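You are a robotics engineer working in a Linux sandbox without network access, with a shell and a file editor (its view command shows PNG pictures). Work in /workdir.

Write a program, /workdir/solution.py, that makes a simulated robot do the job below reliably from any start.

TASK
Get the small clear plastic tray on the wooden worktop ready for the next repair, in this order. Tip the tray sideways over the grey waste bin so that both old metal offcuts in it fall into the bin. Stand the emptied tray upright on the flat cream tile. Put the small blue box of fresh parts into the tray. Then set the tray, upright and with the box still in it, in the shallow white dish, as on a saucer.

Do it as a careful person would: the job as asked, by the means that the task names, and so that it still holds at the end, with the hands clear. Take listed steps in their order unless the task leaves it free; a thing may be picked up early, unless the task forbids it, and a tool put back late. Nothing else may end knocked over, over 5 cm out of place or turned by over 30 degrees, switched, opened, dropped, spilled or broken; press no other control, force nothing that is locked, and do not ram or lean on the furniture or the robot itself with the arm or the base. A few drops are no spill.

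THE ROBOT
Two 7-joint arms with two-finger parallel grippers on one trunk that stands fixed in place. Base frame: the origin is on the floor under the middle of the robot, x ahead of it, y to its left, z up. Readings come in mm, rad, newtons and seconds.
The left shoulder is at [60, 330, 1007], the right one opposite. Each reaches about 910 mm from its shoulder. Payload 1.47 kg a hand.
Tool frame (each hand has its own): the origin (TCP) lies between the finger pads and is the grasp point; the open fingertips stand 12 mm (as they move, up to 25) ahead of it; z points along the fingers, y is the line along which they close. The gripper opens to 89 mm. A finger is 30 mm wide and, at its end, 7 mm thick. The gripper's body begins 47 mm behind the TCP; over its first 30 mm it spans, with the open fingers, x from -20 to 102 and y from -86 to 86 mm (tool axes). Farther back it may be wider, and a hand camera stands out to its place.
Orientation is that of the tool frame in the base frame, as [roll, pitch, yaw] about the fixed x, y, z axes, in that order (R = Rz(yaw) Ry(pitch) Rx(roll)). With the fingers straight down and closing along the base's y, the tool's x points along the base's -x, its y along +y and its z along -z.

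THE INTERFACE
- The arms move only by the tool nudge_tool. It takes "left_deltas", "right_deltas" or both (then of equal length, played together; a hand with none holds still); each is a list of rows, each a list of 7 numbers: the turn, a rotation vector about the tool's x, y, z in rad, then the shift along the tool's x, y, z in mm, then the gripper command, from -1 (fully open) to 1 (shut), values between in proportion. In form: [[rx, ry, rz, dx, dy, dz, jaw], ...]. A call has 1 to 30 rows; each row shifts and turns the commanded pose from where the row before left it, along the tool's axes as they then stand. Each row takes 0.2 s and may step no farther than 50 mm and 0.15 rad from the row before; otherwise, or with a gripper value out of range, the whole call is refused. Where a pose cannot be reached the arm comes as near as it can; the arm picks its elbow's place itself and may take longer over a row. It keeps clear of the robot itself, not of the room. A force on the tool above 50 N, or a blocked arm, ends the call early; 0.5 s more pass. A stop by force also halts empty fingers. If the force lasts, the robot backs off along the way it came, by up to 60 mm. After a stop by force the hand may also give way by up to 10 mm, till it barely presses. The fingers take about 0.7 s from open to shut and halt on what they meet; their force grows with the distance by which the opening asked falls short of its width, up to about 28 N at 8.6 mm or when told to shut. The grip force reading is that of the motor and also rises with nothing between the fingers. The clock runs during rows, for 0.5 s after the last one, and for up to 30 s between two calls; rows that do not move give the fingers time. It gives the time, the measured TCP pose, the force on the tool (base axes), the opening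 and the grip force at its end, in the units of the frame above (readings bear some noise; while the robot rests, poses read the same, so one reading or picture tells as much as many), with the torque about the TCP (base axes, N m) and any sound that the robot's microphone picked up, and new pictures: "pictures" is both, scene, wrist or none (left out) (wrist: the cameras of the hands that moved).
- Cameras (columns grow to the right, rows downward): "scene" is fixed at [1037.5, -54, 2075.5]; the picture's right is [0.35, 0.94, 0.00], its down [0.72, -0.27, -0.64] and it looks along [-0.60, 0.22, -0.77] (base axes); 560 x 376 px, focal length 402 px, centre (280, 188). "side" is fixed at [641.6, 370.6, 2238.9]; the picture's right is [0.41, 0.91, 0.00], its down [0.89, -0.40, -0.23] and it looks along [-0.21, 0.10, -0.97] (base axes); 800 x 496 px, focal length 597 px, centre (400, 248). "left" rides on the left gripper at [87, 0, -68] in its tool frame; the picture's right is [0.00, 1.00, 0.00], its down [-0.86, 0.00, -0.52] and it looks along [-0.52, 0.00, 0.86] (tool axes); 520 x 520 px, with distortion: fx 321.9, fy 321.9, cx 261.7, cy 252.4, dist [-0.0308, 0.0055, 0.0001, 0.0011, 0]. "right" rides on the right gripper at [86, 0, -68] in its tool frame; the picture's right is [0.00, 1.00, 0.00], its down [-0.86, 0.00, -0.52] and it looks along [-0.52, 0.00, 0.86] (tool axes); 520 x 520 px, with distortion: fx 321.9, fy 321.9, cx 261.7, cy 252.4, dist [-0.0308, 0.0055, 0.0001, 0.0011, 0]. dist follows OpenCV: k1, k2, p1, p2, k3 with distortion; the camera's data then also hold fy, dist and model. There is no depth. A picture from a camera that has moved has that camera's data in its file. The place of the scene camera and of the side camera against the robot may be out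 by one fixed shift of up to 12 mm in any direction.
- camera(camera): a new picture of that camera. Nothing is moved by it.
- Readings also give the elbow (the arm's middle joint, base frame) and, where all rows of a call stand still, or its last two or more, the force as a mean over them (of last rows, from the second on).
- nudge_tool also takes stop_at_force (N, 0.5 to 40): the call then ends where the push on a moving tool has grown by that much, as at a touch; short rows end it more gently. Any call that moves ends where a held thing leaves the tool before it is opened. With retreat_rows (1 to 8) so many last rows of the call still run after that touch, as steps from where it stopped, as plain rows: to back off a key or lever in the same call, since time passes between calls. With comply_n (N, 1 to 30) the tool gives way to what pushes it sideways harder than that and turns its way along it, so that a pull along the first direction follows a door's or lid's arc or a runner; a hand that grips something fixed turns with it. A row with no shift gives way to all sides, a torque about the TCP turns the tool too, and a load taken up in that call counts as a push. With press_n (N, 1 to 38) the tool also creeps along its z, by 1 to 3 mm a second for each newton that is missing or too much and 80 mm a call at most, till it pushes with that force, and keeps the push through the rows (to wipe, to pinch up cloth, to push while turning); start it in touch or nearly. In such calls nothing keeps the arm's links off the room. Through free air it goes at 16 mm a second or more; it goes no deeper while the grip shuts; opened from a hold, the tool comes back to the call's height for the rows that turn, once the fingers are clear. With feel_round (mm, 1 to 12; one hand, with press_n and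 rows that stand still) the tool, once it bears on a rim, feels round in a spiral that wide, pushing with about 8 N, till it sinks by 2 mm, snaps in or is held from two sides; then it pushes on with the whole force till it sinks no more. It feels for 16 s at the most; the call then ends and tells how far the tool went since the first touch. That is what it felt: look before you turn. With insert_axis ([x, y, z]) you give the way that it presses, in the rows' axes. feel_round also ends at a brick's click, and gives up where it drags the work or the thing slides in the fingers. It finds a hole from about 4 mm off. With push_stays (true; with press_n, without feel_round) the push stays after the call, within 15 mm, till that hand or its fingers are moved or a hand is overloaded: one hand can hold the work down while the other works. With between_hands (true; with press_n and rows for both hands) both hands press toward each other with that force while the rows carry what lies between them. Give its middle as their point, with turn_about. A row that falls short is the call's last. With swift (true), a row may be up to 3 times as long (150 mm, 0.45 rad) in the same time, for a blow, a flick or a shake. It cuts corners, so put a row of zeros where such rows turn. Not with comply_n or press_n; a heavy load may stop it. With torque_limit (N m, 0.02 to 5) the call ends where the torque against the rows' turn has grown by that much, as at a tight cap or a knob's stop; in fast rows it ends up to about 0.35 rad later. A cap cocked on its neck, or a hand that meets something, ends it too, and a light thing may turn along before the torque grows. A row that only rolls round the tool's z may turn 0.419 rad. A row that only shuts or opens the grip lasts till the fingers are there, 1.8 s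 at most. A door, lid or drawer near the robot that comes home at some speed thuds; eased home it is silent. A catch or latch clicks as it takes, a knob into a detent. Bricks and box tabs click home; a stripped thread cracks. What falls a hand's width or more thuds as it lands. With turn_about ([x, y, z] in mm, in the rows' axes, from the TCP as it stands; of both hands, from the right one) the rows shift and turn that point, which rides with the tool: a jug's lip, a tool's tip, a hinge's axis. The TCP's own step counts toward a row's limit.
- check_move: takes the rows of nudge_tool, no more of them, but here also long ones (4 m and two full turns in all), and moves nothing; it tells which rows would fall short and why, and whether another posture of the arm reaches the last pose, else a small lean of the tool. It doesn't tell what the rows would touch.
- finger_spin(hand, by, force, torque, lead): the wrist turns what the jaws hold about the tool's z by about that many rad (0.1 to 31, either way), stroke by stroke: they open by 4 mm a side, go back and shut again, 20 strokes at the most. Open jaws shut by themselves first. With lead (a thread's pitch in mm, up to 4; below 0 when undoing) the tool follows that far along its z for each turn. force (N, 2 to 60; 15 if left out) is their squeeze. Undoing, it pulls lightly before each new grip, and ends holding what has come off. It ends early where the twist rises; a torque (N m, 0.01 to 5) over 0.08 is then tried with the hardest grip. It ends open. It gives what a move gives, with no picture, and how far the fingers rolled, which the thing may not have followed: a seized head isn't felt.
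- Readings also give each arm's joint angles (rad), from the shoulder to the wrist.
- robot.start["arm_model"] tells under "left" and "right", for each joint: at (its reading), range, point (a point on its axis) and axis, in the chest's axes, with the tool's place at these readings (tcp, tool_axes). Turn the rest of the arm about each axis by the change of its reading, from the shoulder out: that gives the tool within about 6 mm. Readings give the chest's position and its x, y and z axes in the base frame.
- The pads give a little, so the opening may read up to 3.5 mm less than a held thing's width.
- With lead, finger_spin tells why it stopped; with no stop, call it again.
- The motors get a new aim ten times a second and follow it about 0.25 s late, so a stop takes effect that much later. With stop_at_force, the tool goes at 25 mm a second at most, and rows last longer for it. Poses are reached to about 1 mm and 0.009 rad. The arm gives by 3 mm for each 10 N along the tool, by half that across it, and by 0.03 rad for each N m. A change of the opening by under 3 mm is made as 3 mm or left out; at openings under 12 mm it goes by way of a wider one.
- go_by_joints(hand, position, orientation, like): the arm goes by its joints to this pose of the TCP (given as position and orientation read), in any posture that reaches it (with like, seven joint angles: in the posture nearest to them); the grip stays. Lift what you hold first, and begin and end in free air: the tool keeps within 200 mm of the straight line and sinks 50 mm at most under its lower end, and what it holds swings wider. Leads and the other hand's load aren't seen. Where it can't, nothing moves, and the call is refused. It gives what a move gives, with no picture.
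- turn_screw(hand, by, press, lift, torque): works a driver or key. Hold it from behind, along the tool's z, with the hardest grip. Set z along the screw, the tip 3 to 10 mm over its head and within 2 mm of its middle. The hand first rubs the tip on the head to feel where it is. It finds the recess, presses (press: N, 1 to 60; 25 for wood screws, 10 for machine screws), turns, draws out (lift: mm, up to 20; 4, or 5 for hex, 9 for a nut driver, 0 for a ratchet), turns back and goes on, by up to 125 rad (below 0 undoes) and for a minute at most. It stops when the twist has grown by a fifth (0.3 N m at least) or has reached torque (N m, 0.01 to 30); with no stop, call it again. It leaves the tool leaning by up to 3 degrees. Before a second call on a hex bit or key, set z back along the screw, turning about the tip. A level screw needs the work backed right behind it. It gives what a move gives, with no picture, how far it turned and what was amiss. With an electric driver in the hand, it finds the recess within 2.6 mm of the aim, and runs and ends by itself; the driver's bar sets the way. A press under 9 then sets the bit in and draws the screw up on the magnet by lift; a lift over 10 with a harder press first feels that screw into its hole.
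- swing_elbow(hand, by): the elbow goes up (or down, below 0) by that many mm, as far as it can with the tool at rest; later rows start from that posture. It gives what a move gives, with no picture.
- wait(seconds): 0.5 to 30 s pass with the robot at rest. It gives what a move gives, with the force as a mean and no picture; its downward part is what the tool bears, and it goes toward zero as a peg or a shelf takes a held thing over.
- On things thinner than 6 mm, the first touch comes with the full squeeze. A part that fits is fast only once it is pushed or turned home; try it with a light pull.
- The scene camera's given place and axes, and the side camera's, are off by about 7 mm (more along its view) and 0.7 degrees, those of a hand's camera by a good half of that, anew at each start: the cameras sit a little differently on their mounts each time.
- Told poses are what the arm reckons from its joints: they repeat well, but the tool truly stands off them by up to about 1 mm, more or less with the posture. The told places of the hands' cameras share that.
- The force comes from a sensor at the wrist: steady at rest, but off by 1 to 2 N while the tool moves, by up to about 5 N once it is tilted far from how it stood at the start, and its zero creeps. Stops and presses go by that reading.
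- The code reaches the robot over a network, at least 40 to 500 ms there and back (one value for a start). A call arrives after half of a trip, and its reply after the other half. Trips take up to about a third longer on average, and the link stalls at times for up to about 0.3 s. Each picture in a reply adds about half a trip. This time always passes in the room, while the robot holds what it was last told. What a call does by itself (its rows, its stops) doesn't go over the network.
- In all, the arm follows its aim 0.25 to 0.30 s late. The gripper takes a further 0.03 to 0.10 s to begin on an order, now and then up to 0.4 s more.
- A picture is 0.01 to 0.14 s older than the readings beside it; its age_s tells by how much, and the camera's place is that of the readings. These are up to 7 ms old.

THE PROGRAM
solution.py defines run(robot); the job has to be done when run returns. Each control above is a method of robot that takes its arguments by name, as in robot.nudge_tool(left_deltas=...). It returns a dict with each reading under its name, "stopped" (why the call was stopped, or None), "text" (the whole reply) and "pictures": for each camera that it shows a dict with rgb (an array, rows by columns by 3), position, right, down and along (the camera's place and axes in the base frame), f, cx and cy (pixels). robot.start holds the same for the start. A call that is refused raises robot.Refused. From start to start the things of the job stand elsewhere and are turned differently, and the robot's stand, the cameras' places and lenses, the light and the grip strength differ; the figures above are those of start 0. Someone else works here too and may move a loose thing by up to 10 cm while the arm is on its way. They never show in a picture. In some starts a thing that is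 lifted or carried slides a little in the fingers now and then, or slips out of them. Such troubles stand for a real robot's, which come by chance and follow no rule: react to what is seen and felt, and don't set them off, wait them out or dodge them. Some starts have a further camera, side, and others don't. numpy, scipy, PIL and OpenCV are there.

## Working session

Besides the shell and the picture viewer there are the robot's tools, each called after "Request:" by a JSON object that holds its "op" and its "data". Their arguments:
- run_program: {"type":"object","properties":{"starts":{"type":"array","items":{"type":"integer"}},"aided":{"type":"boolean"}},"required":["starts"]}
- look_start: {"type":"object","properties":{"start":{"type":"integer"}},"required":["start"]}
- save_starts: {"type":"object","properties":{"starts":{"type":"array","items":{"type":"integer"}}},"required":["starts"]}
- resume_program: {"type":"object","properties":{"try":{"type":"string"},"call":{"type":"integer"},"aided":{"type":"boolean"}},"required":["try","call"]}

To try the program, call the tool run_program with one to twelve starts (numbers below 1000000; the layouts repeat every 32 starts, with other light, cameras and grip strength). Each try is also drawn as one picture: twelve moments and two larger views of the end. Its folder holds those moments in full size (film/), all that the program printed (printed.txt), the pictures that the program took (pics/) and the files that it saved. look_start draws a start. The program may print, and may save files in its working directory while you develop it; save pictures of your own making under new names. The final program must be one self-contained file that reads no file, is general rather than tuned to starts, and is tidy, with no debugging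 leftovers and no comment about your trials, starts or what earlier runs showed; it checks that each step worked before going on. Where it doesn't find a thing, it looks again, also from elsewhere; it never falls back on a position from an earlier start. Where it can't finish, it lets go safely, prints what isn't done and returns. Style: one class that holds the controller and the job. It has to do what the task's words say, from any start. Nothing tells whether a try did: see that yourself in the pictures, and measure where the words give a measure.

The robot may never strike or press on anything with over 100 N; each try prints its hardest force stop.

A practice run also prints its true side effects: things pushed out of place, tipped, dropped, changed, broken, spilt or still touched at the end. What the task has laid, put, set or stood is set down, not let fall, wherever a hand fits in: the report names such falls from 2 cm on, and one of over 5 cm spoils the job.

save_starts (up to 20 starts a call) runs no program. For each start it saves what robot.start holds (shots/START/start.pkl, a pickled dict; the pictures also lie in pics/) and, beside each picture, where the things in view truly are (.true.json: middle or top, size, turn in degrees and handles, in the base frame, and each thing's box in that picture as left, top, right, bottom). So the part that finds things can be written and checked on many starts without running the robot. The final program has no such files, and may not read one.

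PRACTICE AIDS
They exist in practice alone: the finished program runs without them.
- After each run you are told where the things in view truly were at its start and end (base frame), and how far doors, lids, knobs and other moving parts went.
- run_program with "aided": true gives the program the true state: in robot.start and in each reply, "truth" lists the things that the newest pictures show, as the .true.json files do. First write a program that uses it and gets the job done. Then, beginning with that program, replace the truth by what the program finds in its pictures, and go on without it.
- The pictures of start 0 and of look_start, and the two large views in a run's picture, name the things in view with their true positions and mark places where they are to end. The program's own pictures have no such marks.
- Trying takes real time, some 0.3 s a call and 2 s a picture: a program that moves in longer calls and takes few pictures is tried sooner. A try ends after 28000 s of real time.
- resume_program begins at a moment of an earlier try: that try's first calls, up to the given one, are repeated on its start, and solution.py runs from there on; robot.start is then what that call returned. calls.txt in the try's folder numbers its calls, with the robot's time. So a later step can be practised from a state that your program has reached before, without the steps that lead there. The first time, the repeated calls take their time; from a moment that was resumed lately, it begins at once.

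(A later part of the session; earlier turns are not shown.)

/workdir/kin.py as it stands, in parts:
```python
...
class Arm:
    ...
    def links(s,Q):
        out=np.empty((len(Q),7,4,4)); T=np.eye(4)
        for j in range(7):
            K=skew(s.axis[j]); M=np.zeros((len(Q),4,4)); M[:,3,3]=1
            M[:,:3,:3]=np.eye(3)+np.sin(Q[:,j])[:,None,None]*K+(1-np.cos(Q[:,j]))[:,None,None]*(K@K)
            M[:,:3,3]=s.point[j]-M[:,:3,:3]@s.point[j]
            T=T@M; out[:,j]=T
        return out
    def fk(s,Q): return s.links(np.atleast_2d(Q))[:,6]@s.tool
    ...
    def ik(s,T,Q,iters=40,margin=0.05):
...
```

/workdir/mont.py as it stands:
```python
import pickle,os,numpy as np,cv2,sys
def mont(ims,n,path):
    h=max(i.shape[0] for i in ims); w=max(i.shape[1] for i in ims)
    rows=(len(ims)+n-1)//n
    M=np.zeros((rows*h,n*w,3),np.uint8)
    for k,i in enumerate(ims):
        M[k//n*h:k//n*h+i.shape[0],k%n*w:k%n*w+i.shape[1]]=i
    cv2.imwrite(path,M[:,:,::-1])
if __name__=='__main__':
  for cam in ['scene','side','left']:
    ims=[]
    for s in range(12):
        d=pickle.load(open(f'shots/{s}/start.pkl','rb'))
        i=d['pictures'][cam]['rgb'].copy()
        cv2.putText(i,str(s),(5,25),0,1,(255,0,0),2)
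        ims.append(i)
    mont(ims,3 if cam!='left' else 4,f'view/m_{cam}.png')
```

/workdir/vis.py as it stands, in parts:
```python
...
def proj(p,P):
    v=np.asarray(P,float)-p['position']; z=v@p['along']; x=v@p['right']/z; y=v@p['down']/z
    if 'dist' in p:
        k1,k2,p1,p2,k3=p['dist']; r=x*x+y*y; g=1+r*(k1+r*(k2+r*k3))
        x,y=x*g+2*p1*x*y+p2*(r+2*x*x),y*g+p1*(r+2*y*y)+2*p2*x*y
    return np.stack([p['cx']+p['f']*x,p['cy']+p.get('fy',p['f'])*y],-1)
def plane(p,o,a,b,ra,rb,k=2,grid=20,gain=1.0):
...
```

Request:
{"op": "run_program", "data": {"starts": [3]}}

```text
start 3: the program ran to its end; ended at 17 s after 19 calls; force stops 0; side effects: none; picture: runs/006_start3/film.png
truly, at the start (base frame, mm): screw tray middle [631.0, -161.0, 904.0], turned 176.0 degrees; waste bin middle [508.0, 85.0, 1030.0], turned -53.0 degrees; ceramic soldering tile middle [721.0, -248.0, 901.0], turned -123.0 degrees; motors box middle [735.0, -42.0, 912.0], turned 100.0 degrees; screw tray top [631.0, -161.0, 899.0], turned 176.0 degrees; parts dish middle [818.0, -134.0, 903.0], turned 68.0 degrees; cable box middle [831.0, 244.0, 1337.0], turned -42.0 degrees
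truly, at the end (base frame, mm): screw tray middle [631.0, -161.0, 904.0], turned 176.0 degrees; waste bin middle [508.0, 85.0, 1030.0], turned -53.0 degrees; ceramic soldering tile middle [721.0, -248.0, 901.0], turned -123.0 degrees; motors box middle [735.0, -42.0, 912.0], turned 100.0 degrees; screw tray top [631.0, -161.0, 899.0], turned 176.0 degrees; parts dish middle [818.0, -134.0, 903.0], turned 68.0 degrees
truly, parts that move: motors drawer slides from 0 (shut) to 130 (open) mm: 0 at the start, 0 to 0 on the way, 0 at the end; shields drawer slides from 0 (shut) to 130 (open) mm: 0 at the start, 0 to 0 on the way, 0 at the end; cameras drawer slides from 0 (shut) to 130 (open) mm: 0 at the start, 0 to 0 on the way, 0 at the end; picks drawer slides from 0 (shut) to 130 (open) mm: 0 at the start, 0 to 0 on the way, 0 at the end; tested drawer slides from 0 (shut) to 130 (open) mm: 0 at the start, 0 to 0 on the way, 0 at the end; kitchen scale tare button slides from 0 (shut) to 2 (open) mm: -0 at the start, -0 to -0 on the way, -0 at the end; boards drawer slides from 0 (shut) to 130 (open) mm: 0 at the start, 0 to 0 on the way, 0 at the end; grey cupboard drawer slides from 0 (shut) to 475 (open) mm: 0 at the start, 0 to 0 on the way, 0 at the end
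want [-0.992 -0.63   0.123  1.713  1.377  2.518  1.66 ]
gbj None err [ 0.6  0.2 -0.7] [-0.    -0.001 -0.001] [-0.932, -0.627, 0.101, 1.716, 1.353, 2.484, 1.667] 2.0
gbj None err [0.2 0.4 0. ] [ 0.004 -0.003 -0.002] [0.058, 0.204, -0.066, 1.765, 0.017, 1.206, -0.016] 5.9
gbj None err [-0.3 -0.2  0.2] [-0.003 -0.003 -0.003] [-0.086, 0.202, 0.096, 1.766, 1.553, 1.187, 0.0] 8.8
gbj None err [0.2 0.3 0.1] [ 0.001 -0.001 -0.001] [-0.017, 0.201, 0.019, 1.77, 1.569, 0.298, -0.003] 11.0
gbj None err [0.2 0.4 0. ] [-0.002  0.     0.   ] [-0.686, 0.201, -0.016, 1.77, 0.002, 1.199, -0.002] 13.9
gbj None err [-0.8  0.9  0.9] [0.003 0.001 0.004] [-1.52, 0.197, -0.056, 2.204, 0.007, 1.569, -0.005] 16.0
REFUSED go_by_joints it found no way there; nothing moved
```

```bash
cd /workdir; python3 - <<'E'
import pickle
from mont import mont; from vis import *; from kin import *
log=pickle.load(open('runs/006_start3/log.pkl','rb')); a=Arm(log[0][2],'right'); V=[]
for n,k,o in log:
    if 'right_position' in o: q=o['right_joint angles']
    if n=='camera': V.append((q,list(o['pictures'].values())[0]))
ims=[]
def view(i,l,ax,zr,off=0):
    q,p=V[i]; L=a.links(np.array([q]))[0][l]; R=L[:3,:3]; o=R@a.point[0]+L[:3,3]
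    if ax==1: o=o+R[:,0]*off
    else: o=o+R[:,1]*off
    print(i,l,(R.T@(p['position']-o)).round())
    ims.append(plane(p,o,R[:,ax],R[:,2],(-160,160),zr,k=1.4,gain=1.3))
view(0,3,0,(220,620),-50); view(0,5,0,(450,850)); view(2,5,1,(400,800),-40); view(4,4,1,(400,800),-25)
view(1,3,1,(220,620),0); view(7,3,1,(220,620),0); view(8,1,1,(-50,350),0); view(8,2,1,(50,450),30)
mont(ims,4,'view/a.png')
E
```

```text
0 3 [-37. 680. 336.]
0 5 [254. 630. 527.]
2 5 [ 515.    8. 1121.]
4 4 [634.   6. 346.]
1 3 [-919.  226.  436.]
7 3 [-802.  578.  161.]
8 1 [-676.  221.  206.]
8 2 [-717.  183.  206.]
```

View /workdir/view/a.png

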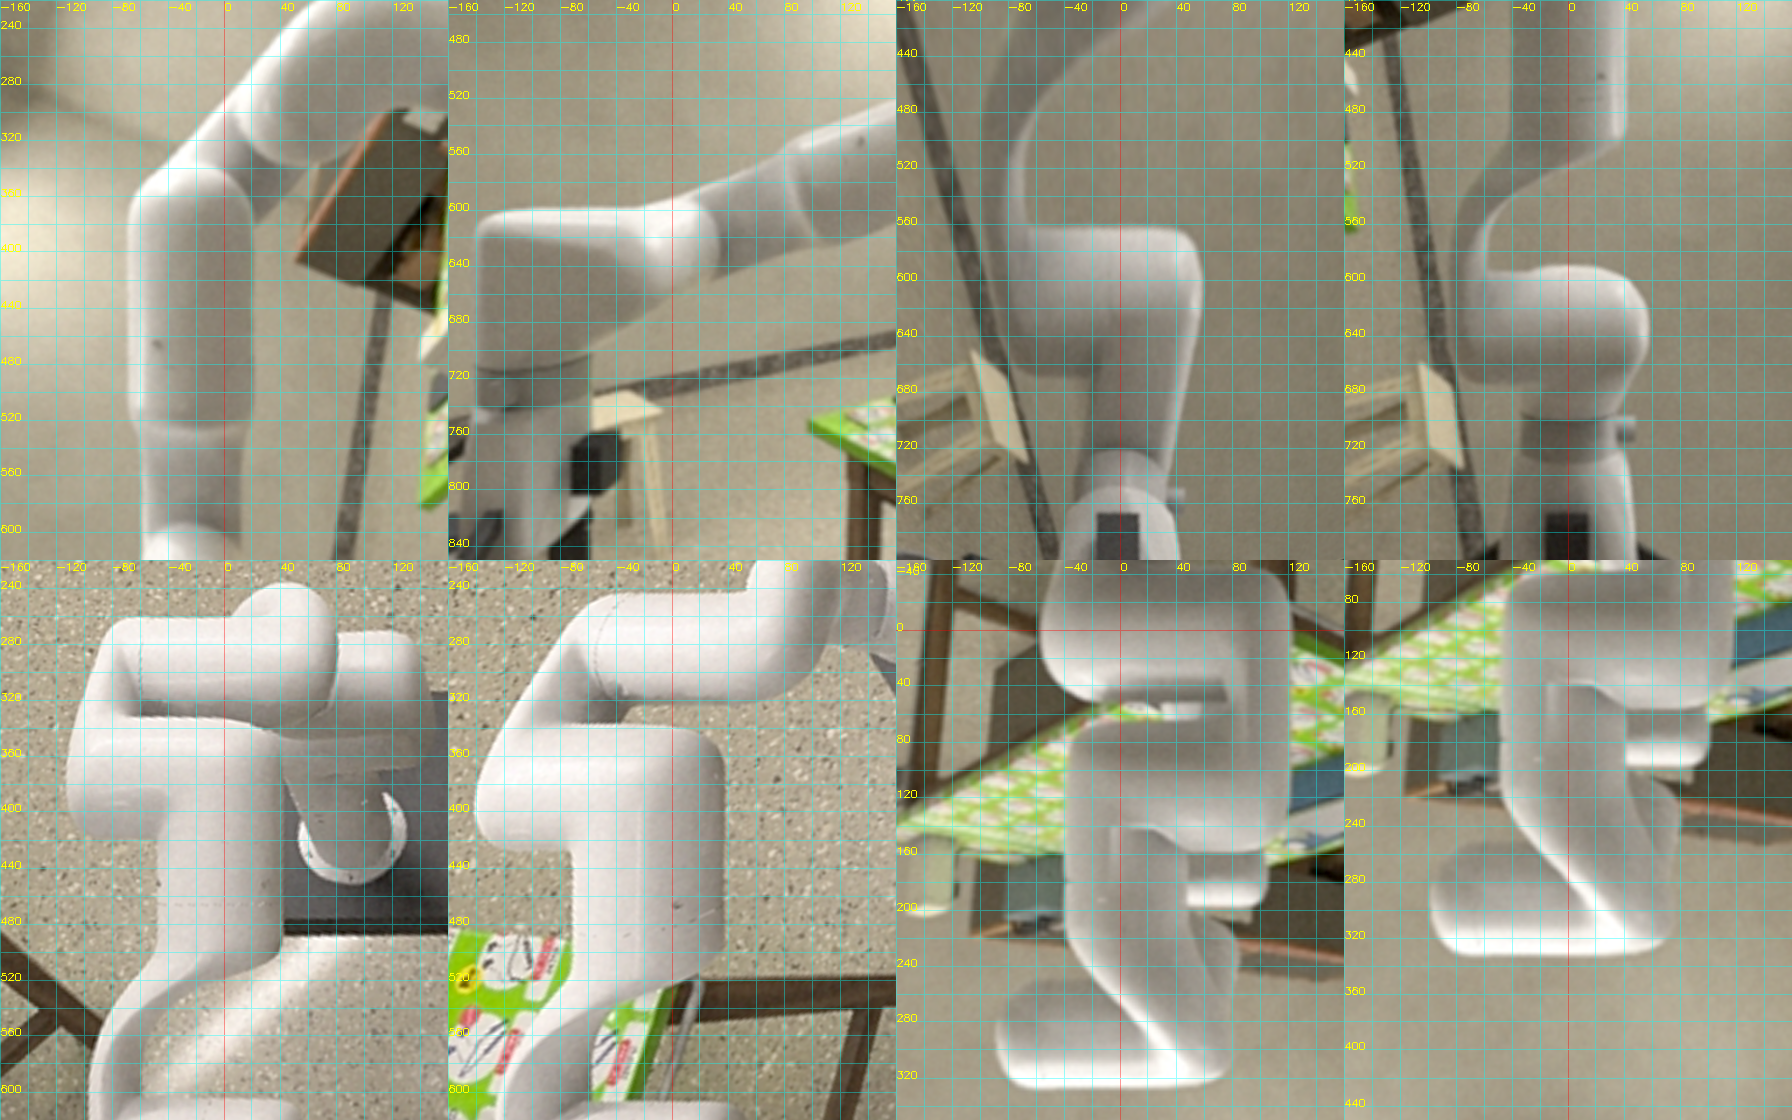

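```bash
cd /workdir
python3 - <<'E'
import pickle
from mont import mont; from vis import *
d=pickle.load(open('shots/3/start.pkl','rb')); log=pickle.load(open('runs/004_start3/log.pkl','rb'))
W=[o['pictures']['right'] for n,k,o in log if n=='camera' and 'right' in o['pictures']]
u=np.array([1,-1,0])/2**.5; v=np.array([1,1,0])/2**.5
print('drawer',np.array([928,-246,0])@u,np.array([928,-246,0])@v, 'shelf box',np.array([831,244,0])@u,np.array([831,244,0])@v,'tare',np.array([916,-47,0])@u,np.array([916,-47,0])@v)
ims=[plane(d['pictures']['side'],[0,0,895],u,-v,(100,900),(-900,-250),k=1,grid=50,gain=1.3),
plane(W[1],[0,0,895],u,-v,(400,900),(-700,-280),k=1.55,grid=20,gain=1.3),
plane(d['pictures']['side'],[0,0,1322],u,-v,(100,900),(-950,-300),k=1,grid=50,gain=1.3),
plane(W[2],u*770,v,[0,0,-1],(300,800),(-1250,-850),k=1.55,grid=20,gain=1.6)]
mont(ims,2,'view/a.png')
E
```

```text
drawer 830.1433611130068 482.2468247692254 shelf box 415.0716805565034 760.1397897755386 tare 680.9438302826452 614.4757928511096
```

View /workdir/view/a.png

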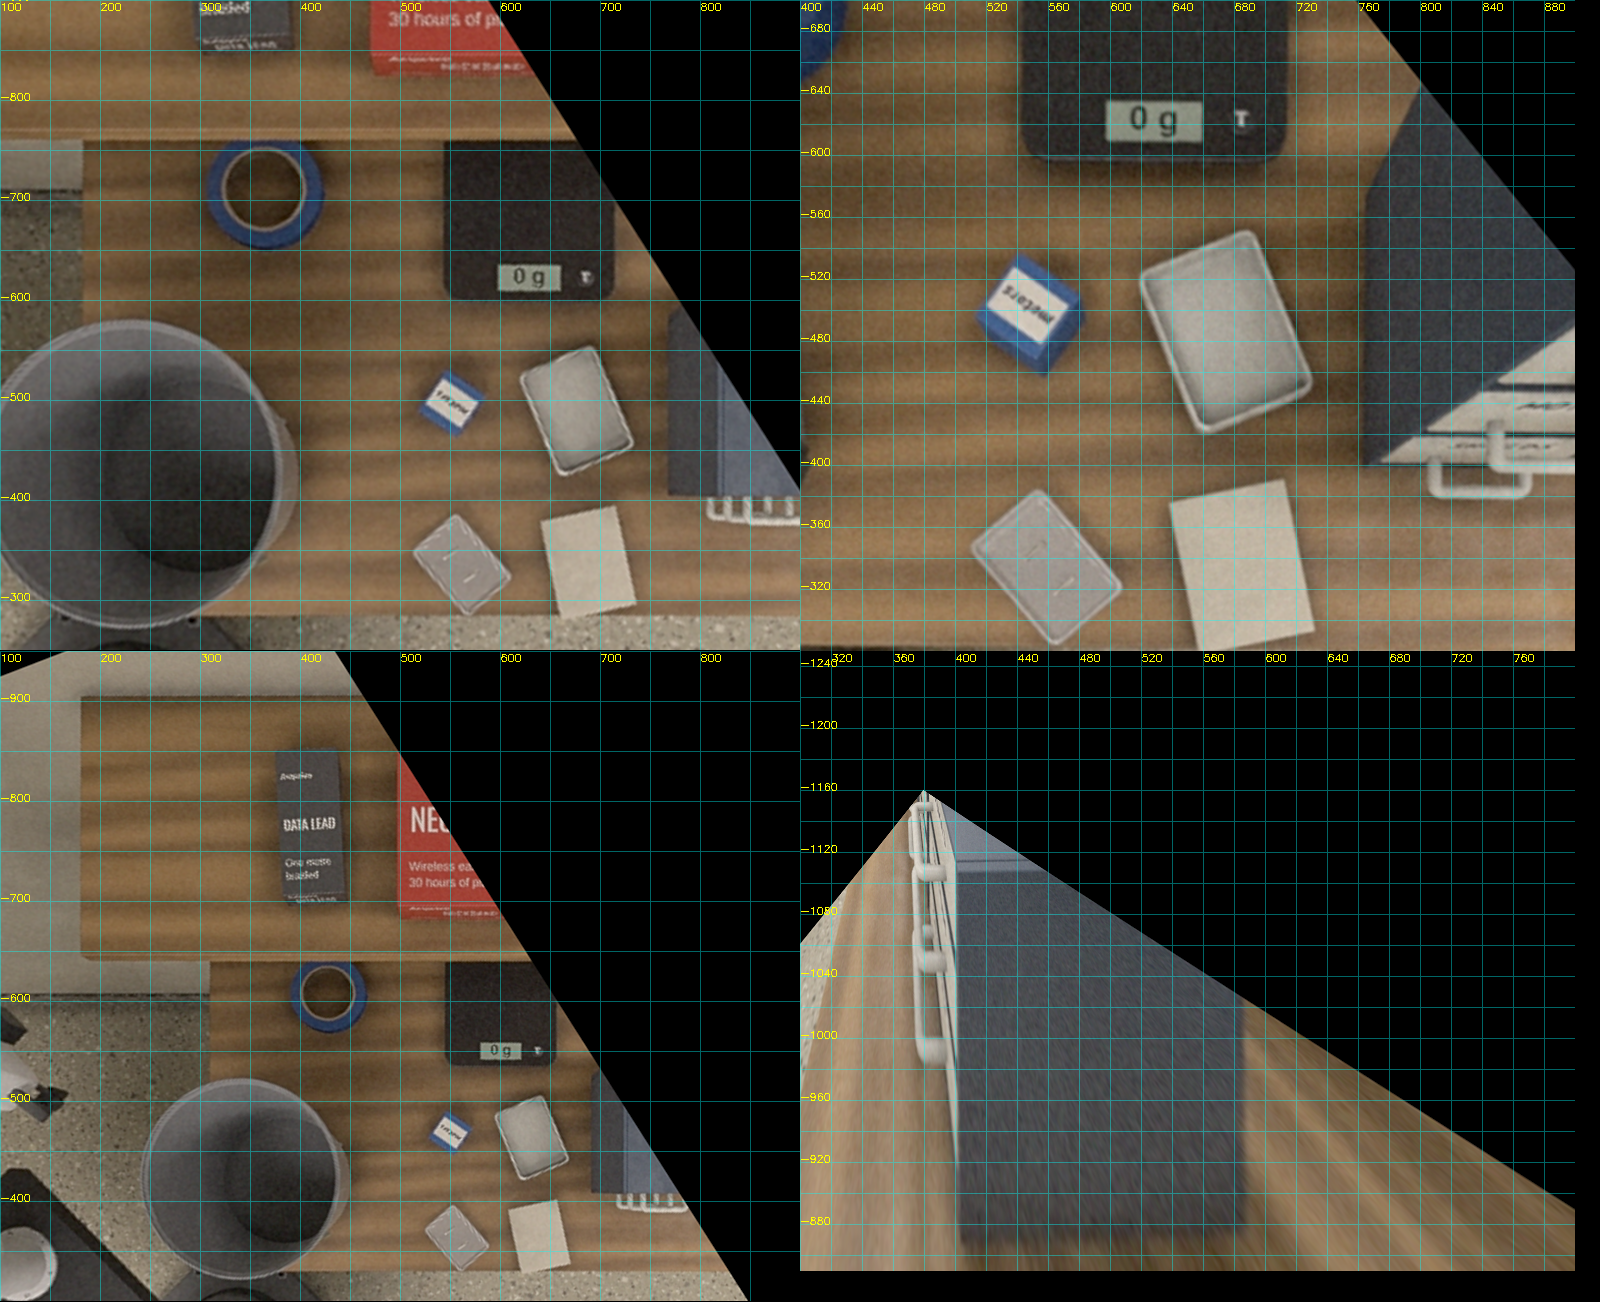

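```bash
cd /workdir; python3 - <<'E'
import pickle,json
from mont import mont; from vis import *
ims=[]
for s in range(31):
    d=pickle.load(open(f'shots/{s}/start.pkl','rb'))
    a=0 if s in (0,4) else -np.pi/4
    u=np.array([np.cos(a),np.sin(a),0]); v=np.array([-u[1],u[0],0])
    im=plane(d['pictures']['side'],[0,0,895],u,-v,(100,950),(-850,-150),k=.36,grid=0,gain=1.3)
    for x in range(200,950,100): cv2.line(im,(int((x-100)*.36),240),(int((x-100)*.36),252),(0,255,255))
    cv2.putText(im,str(s),(2,15),0,.6,(255,255,0),2); ims.append(im)
mont(ims,6,'view/a.png')
E
```

```text
(no output)
```

View /workdir/view/a.png

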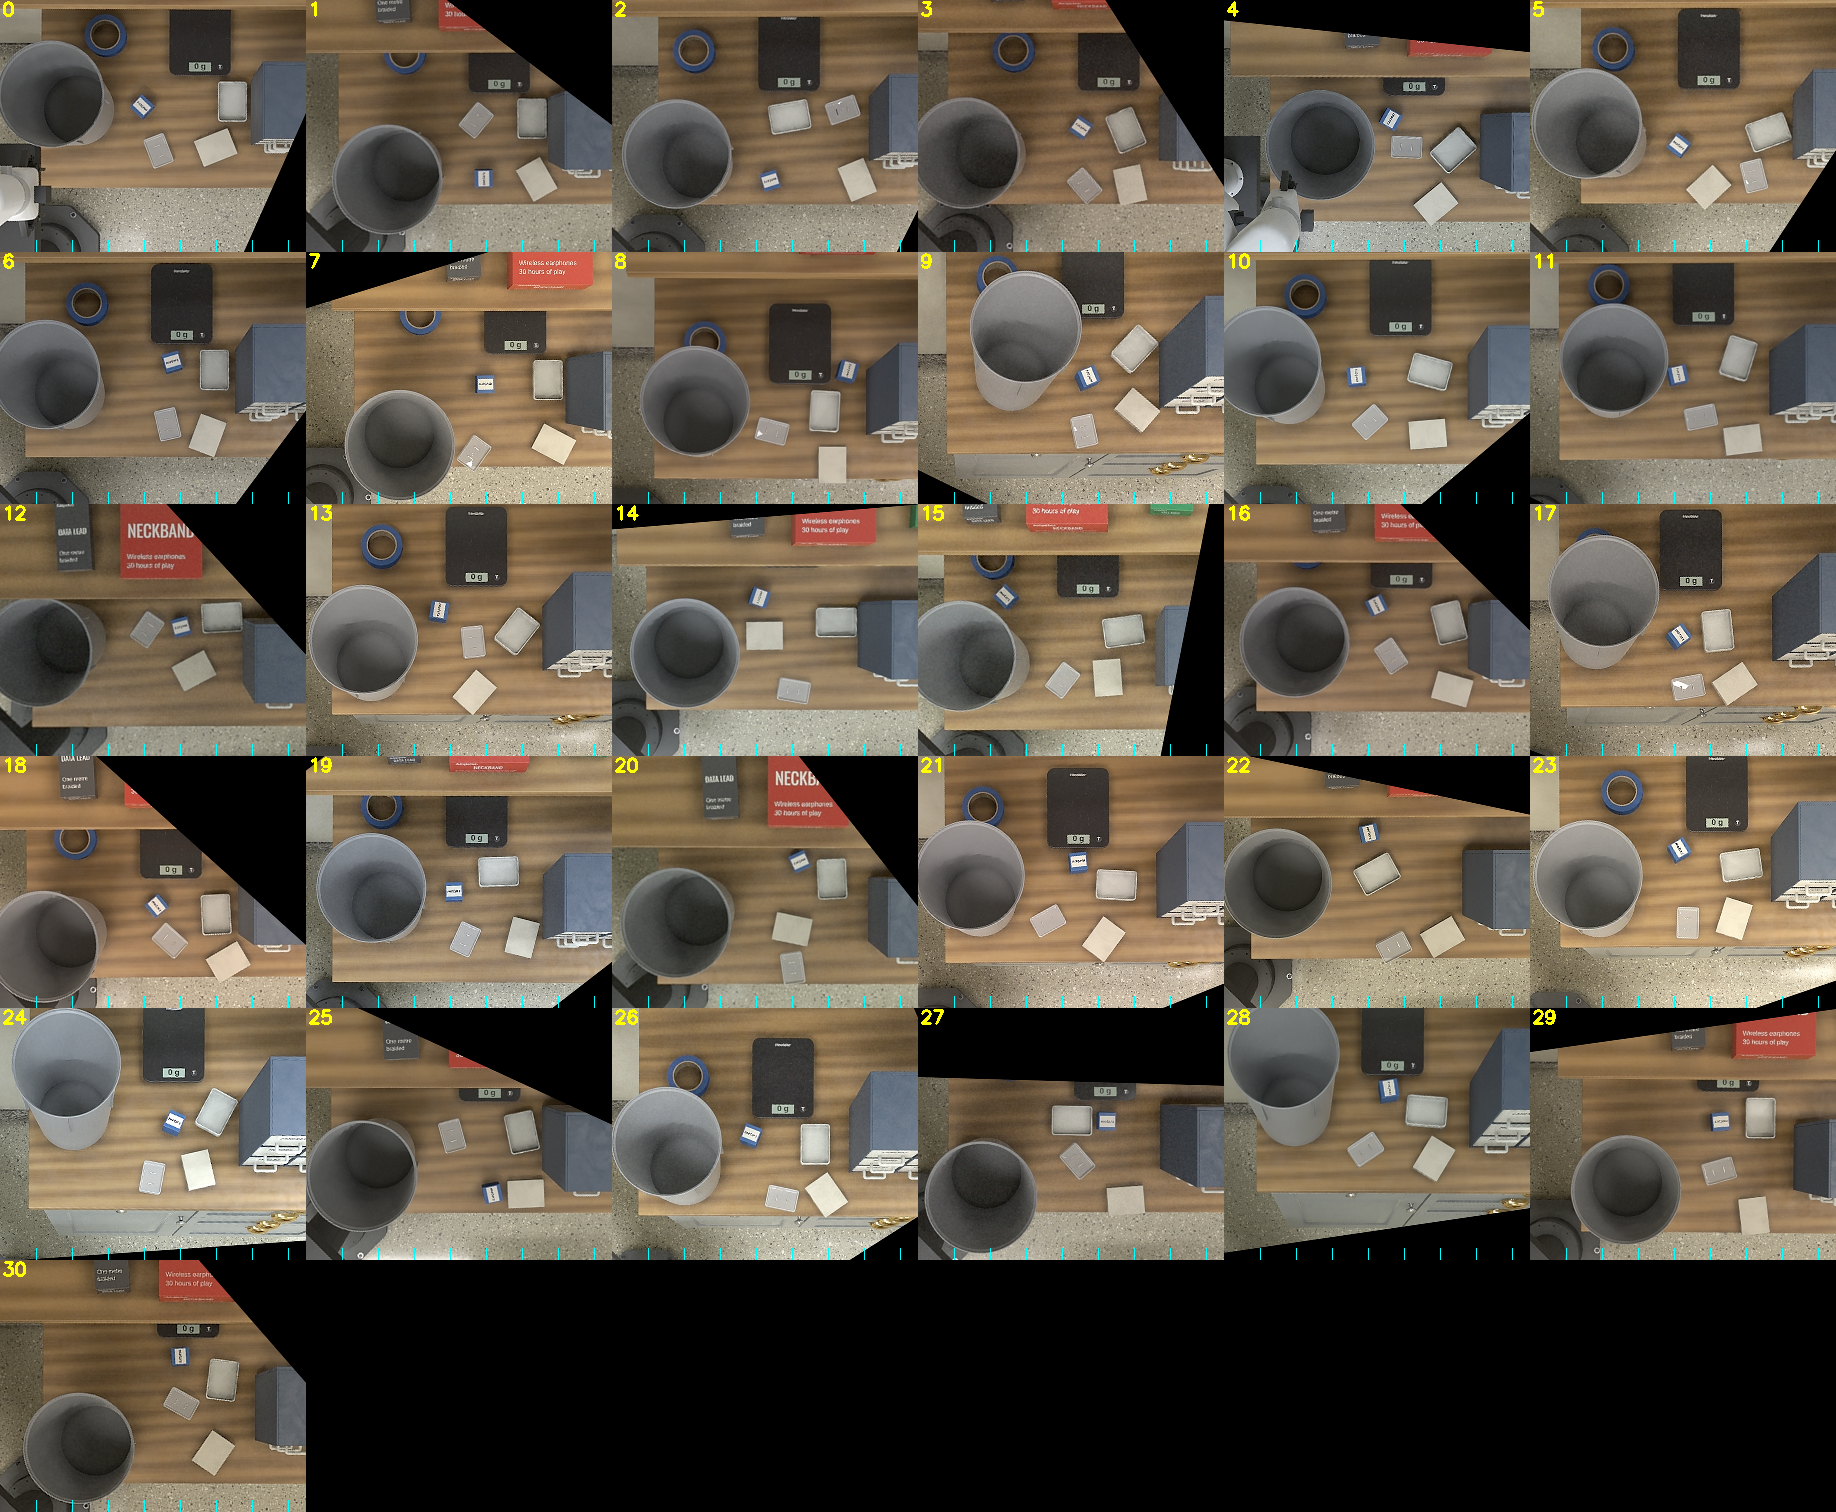

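```bash
cd /workdir
python3 - <<'E'
import pickle,json,numpy as np
from vis import *; from kin import *; from devbase import pose_of
np.set_printoptions(precision=2,suppress=True,linewidth=170)
res={}
for s in list(range(31))+list(range(32,40)):
    d=pickle.load(open(f'shots/{s}/start.pkl','rb')); th=json.load(open(f'shots/{s}/pics/000_scene.true.json'))['things']
    for cam in ('side',):
        p=d['pictures'][cam]; im=cv2.blur(p['rgb'].astype(np.float32),(5,5))
        def at(P):
            x,y=np.round(proj(p,P)).astype(int); c=im[y,x]; return np.array([np.log(c[0]/c[2]),np.log(c[1]/np.sqrt(c[0]*c[2])),np.log(c.mean())])
        L=np.log(im+1); a=L[...,0]-L[...,2]; g=L[...,1]-(L[...,0]+L[...,2])/2; m=(a>.5)&(abs(g)<.15)
        w=np.array([np.median(a[m]),np.median(g[m]),np.median(np.log(im.mean(2))[m])]); res.setdefault('wood',[]).append(w)
        for t in th:
            if 'centre' in t and t['name'] in ('screw tray','ceramic soldering tile','parts dish','waste bin'):
                res.setdefault(t['name'],[]).append(at(t['centre'])-w)
for k,v in res.items(): print(k,np.percentile(v,[0,10,50,90,100],axis=0).T.round(2).tolist())
log=pickle.load(open('runs/004_start3/log.pkl','rb')); a=Arm(log[0][2],'right'); prev=None
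for n,k,o in log[:34]:
    if n=='nudge_tool':
        q=np.array(prev['right_joint angles']); T=a.fk(q)[0]
        for r in k['right_deltas']:
            for i in range(2):
                M=np.eye(4); M[:3,:3]=Rot.from_rotvec(np.array(r[:3])/2).as_matrix(); M[:3,3]=np.array(r[3:6])/2 if i==0 else M[:3,:3].T@np.array(r[3:6])/2; T=T@M
                q=a.ik(T,q,5)[0][0]
        print(np.array(o['right_joint angles']),np.array(o['right_joint angles'])-q)
    if 'right_position' in o: prev=o
E
```

```text
wood [[0.59, 0.64, 0.73, 0.81, 0.85], [0.06, 0.07, 0.09, 0.11, 0.12], [4.12, 4.2, 4.41, 4.59, 4.73]]
screw tray [[-0.67, -0.65, -0.63, -0.56, -0.52], [-0.1, -0.09, -0.08, -0.06, -0.05], [0.44, 0.46, 0.53, 0.61, 0.64]]
waste bin [[-0.8, -0.72, -0.67, -0.57, -0.47], [-0.1, -0.09, -0.07, -0.02, -0.0], [-1.23, -1.19, -0.92, -0.55, -0.33]]
ceramic soldering tile [[-0.62, -0.57, -0.56, -0.48, -0.47], [-0.06, -0.06, -0.05, -0.03, -0.02], [0.59, 0.66, 0.75, 0.86, 0.92]]
parts dish [[-0.7, -0.66, -0.64, -0.57, -0.56], [-0.07, -0.06, -0.06, -0.04, -0.04], [0.48, 0.54, 0.65, 0.75, 0.88]]
[ 0.28 -0.05 -0.08  1.57 -0.01  1.06  0.24] [-0.    0.    0.01 -0.01 -0.01  0.01  0.  ]
[ 0.27  0.14 -0.07  1.62 -0.01  0.73  0.26] [-0.  0.  0. -0.  0.  0.  0.]
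[ 0.27  0.4  -0.03  1.51  0.09  0.42  0.28] [-0.01 -0.    0.01  0.    0.   -0.01 -0.01]
[0.18 0.55 0.09 1.58 0.23 0.2  0.19] [ 0.    0.   -0.    0.   -0.01 -0.01  0.01]
[0.14 0.61 0.15 1.57 0.26 0.15 0.15] [-0.   -0.   -0.   -0.01 -0.    0.01 -0.  ]
[ 0.28  0.29 -0.09  1.85  0.01  0.35  0.24] [ 0.   -0.    0.   -0.   -0.    0.    0.01]
[ 0.48  0.13 -0.17  2.08 -0.31  0.45  0.55] [-0.01  0.    0.01  0.   -0.   -0.   -0.01]
[ 0.48  0.04 -0.15  1.91 -0.25  0.71  0.48] [-0.01 -0.    0.01  0.01 -0.01 -0.01  0.01]
[ 0.48  0.02 -0.14  1.83 -0.23  0.8   0.46] [-0.  0.  0.  0.  0. -0. -0.]
[ 0.43 -0.07 -0.17  1.68 -0.17  1.02  0.31] [-0.01 -0.    0.01  0.    0.   -0.    0.  ]
[ 0.4  -0.08 -0.21  1.52 -0.12  1.19  0.21] [-0.01  0.    0.   -0.    0.    0.   -0.  ]
[ 0.92 -0.18 -0.84  1.55 -0.17  1.18  0.07] [-0.03  0.    0.03  0.01  0.01 -0.01 -0.01]
[ 0.85 -0.09 -1.04  1.47  0.03  1.21 -0.22] [-0.03  0.02  0.02 -0.01  0.02  0.01 -0.01]
[ 0.87 -0.17 -0.81  1.55 -0.15  1.18  0.06] [-0.03  0.    0.02  0.    0.   -0.   -0.  ]
[ 0.91 -0.1  -0.67  1.51 -0.18  1.2   0.25] [-0.02  0.    0.02 -0.    0.01 -0.   -0.01]
[-0.86 -0.14  0.72  1.53  0.16  1.2  -0.14] [ 0.03  0.01 -0.02 -0.01 -0.01  0.01  0.  ]
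[-0.9  -0.07  0.59  1.49  0.2   1.2  -0.32] [ 0.02 -0.01 -0.03  0.01  0.01 -0.01 -0.  ]
```

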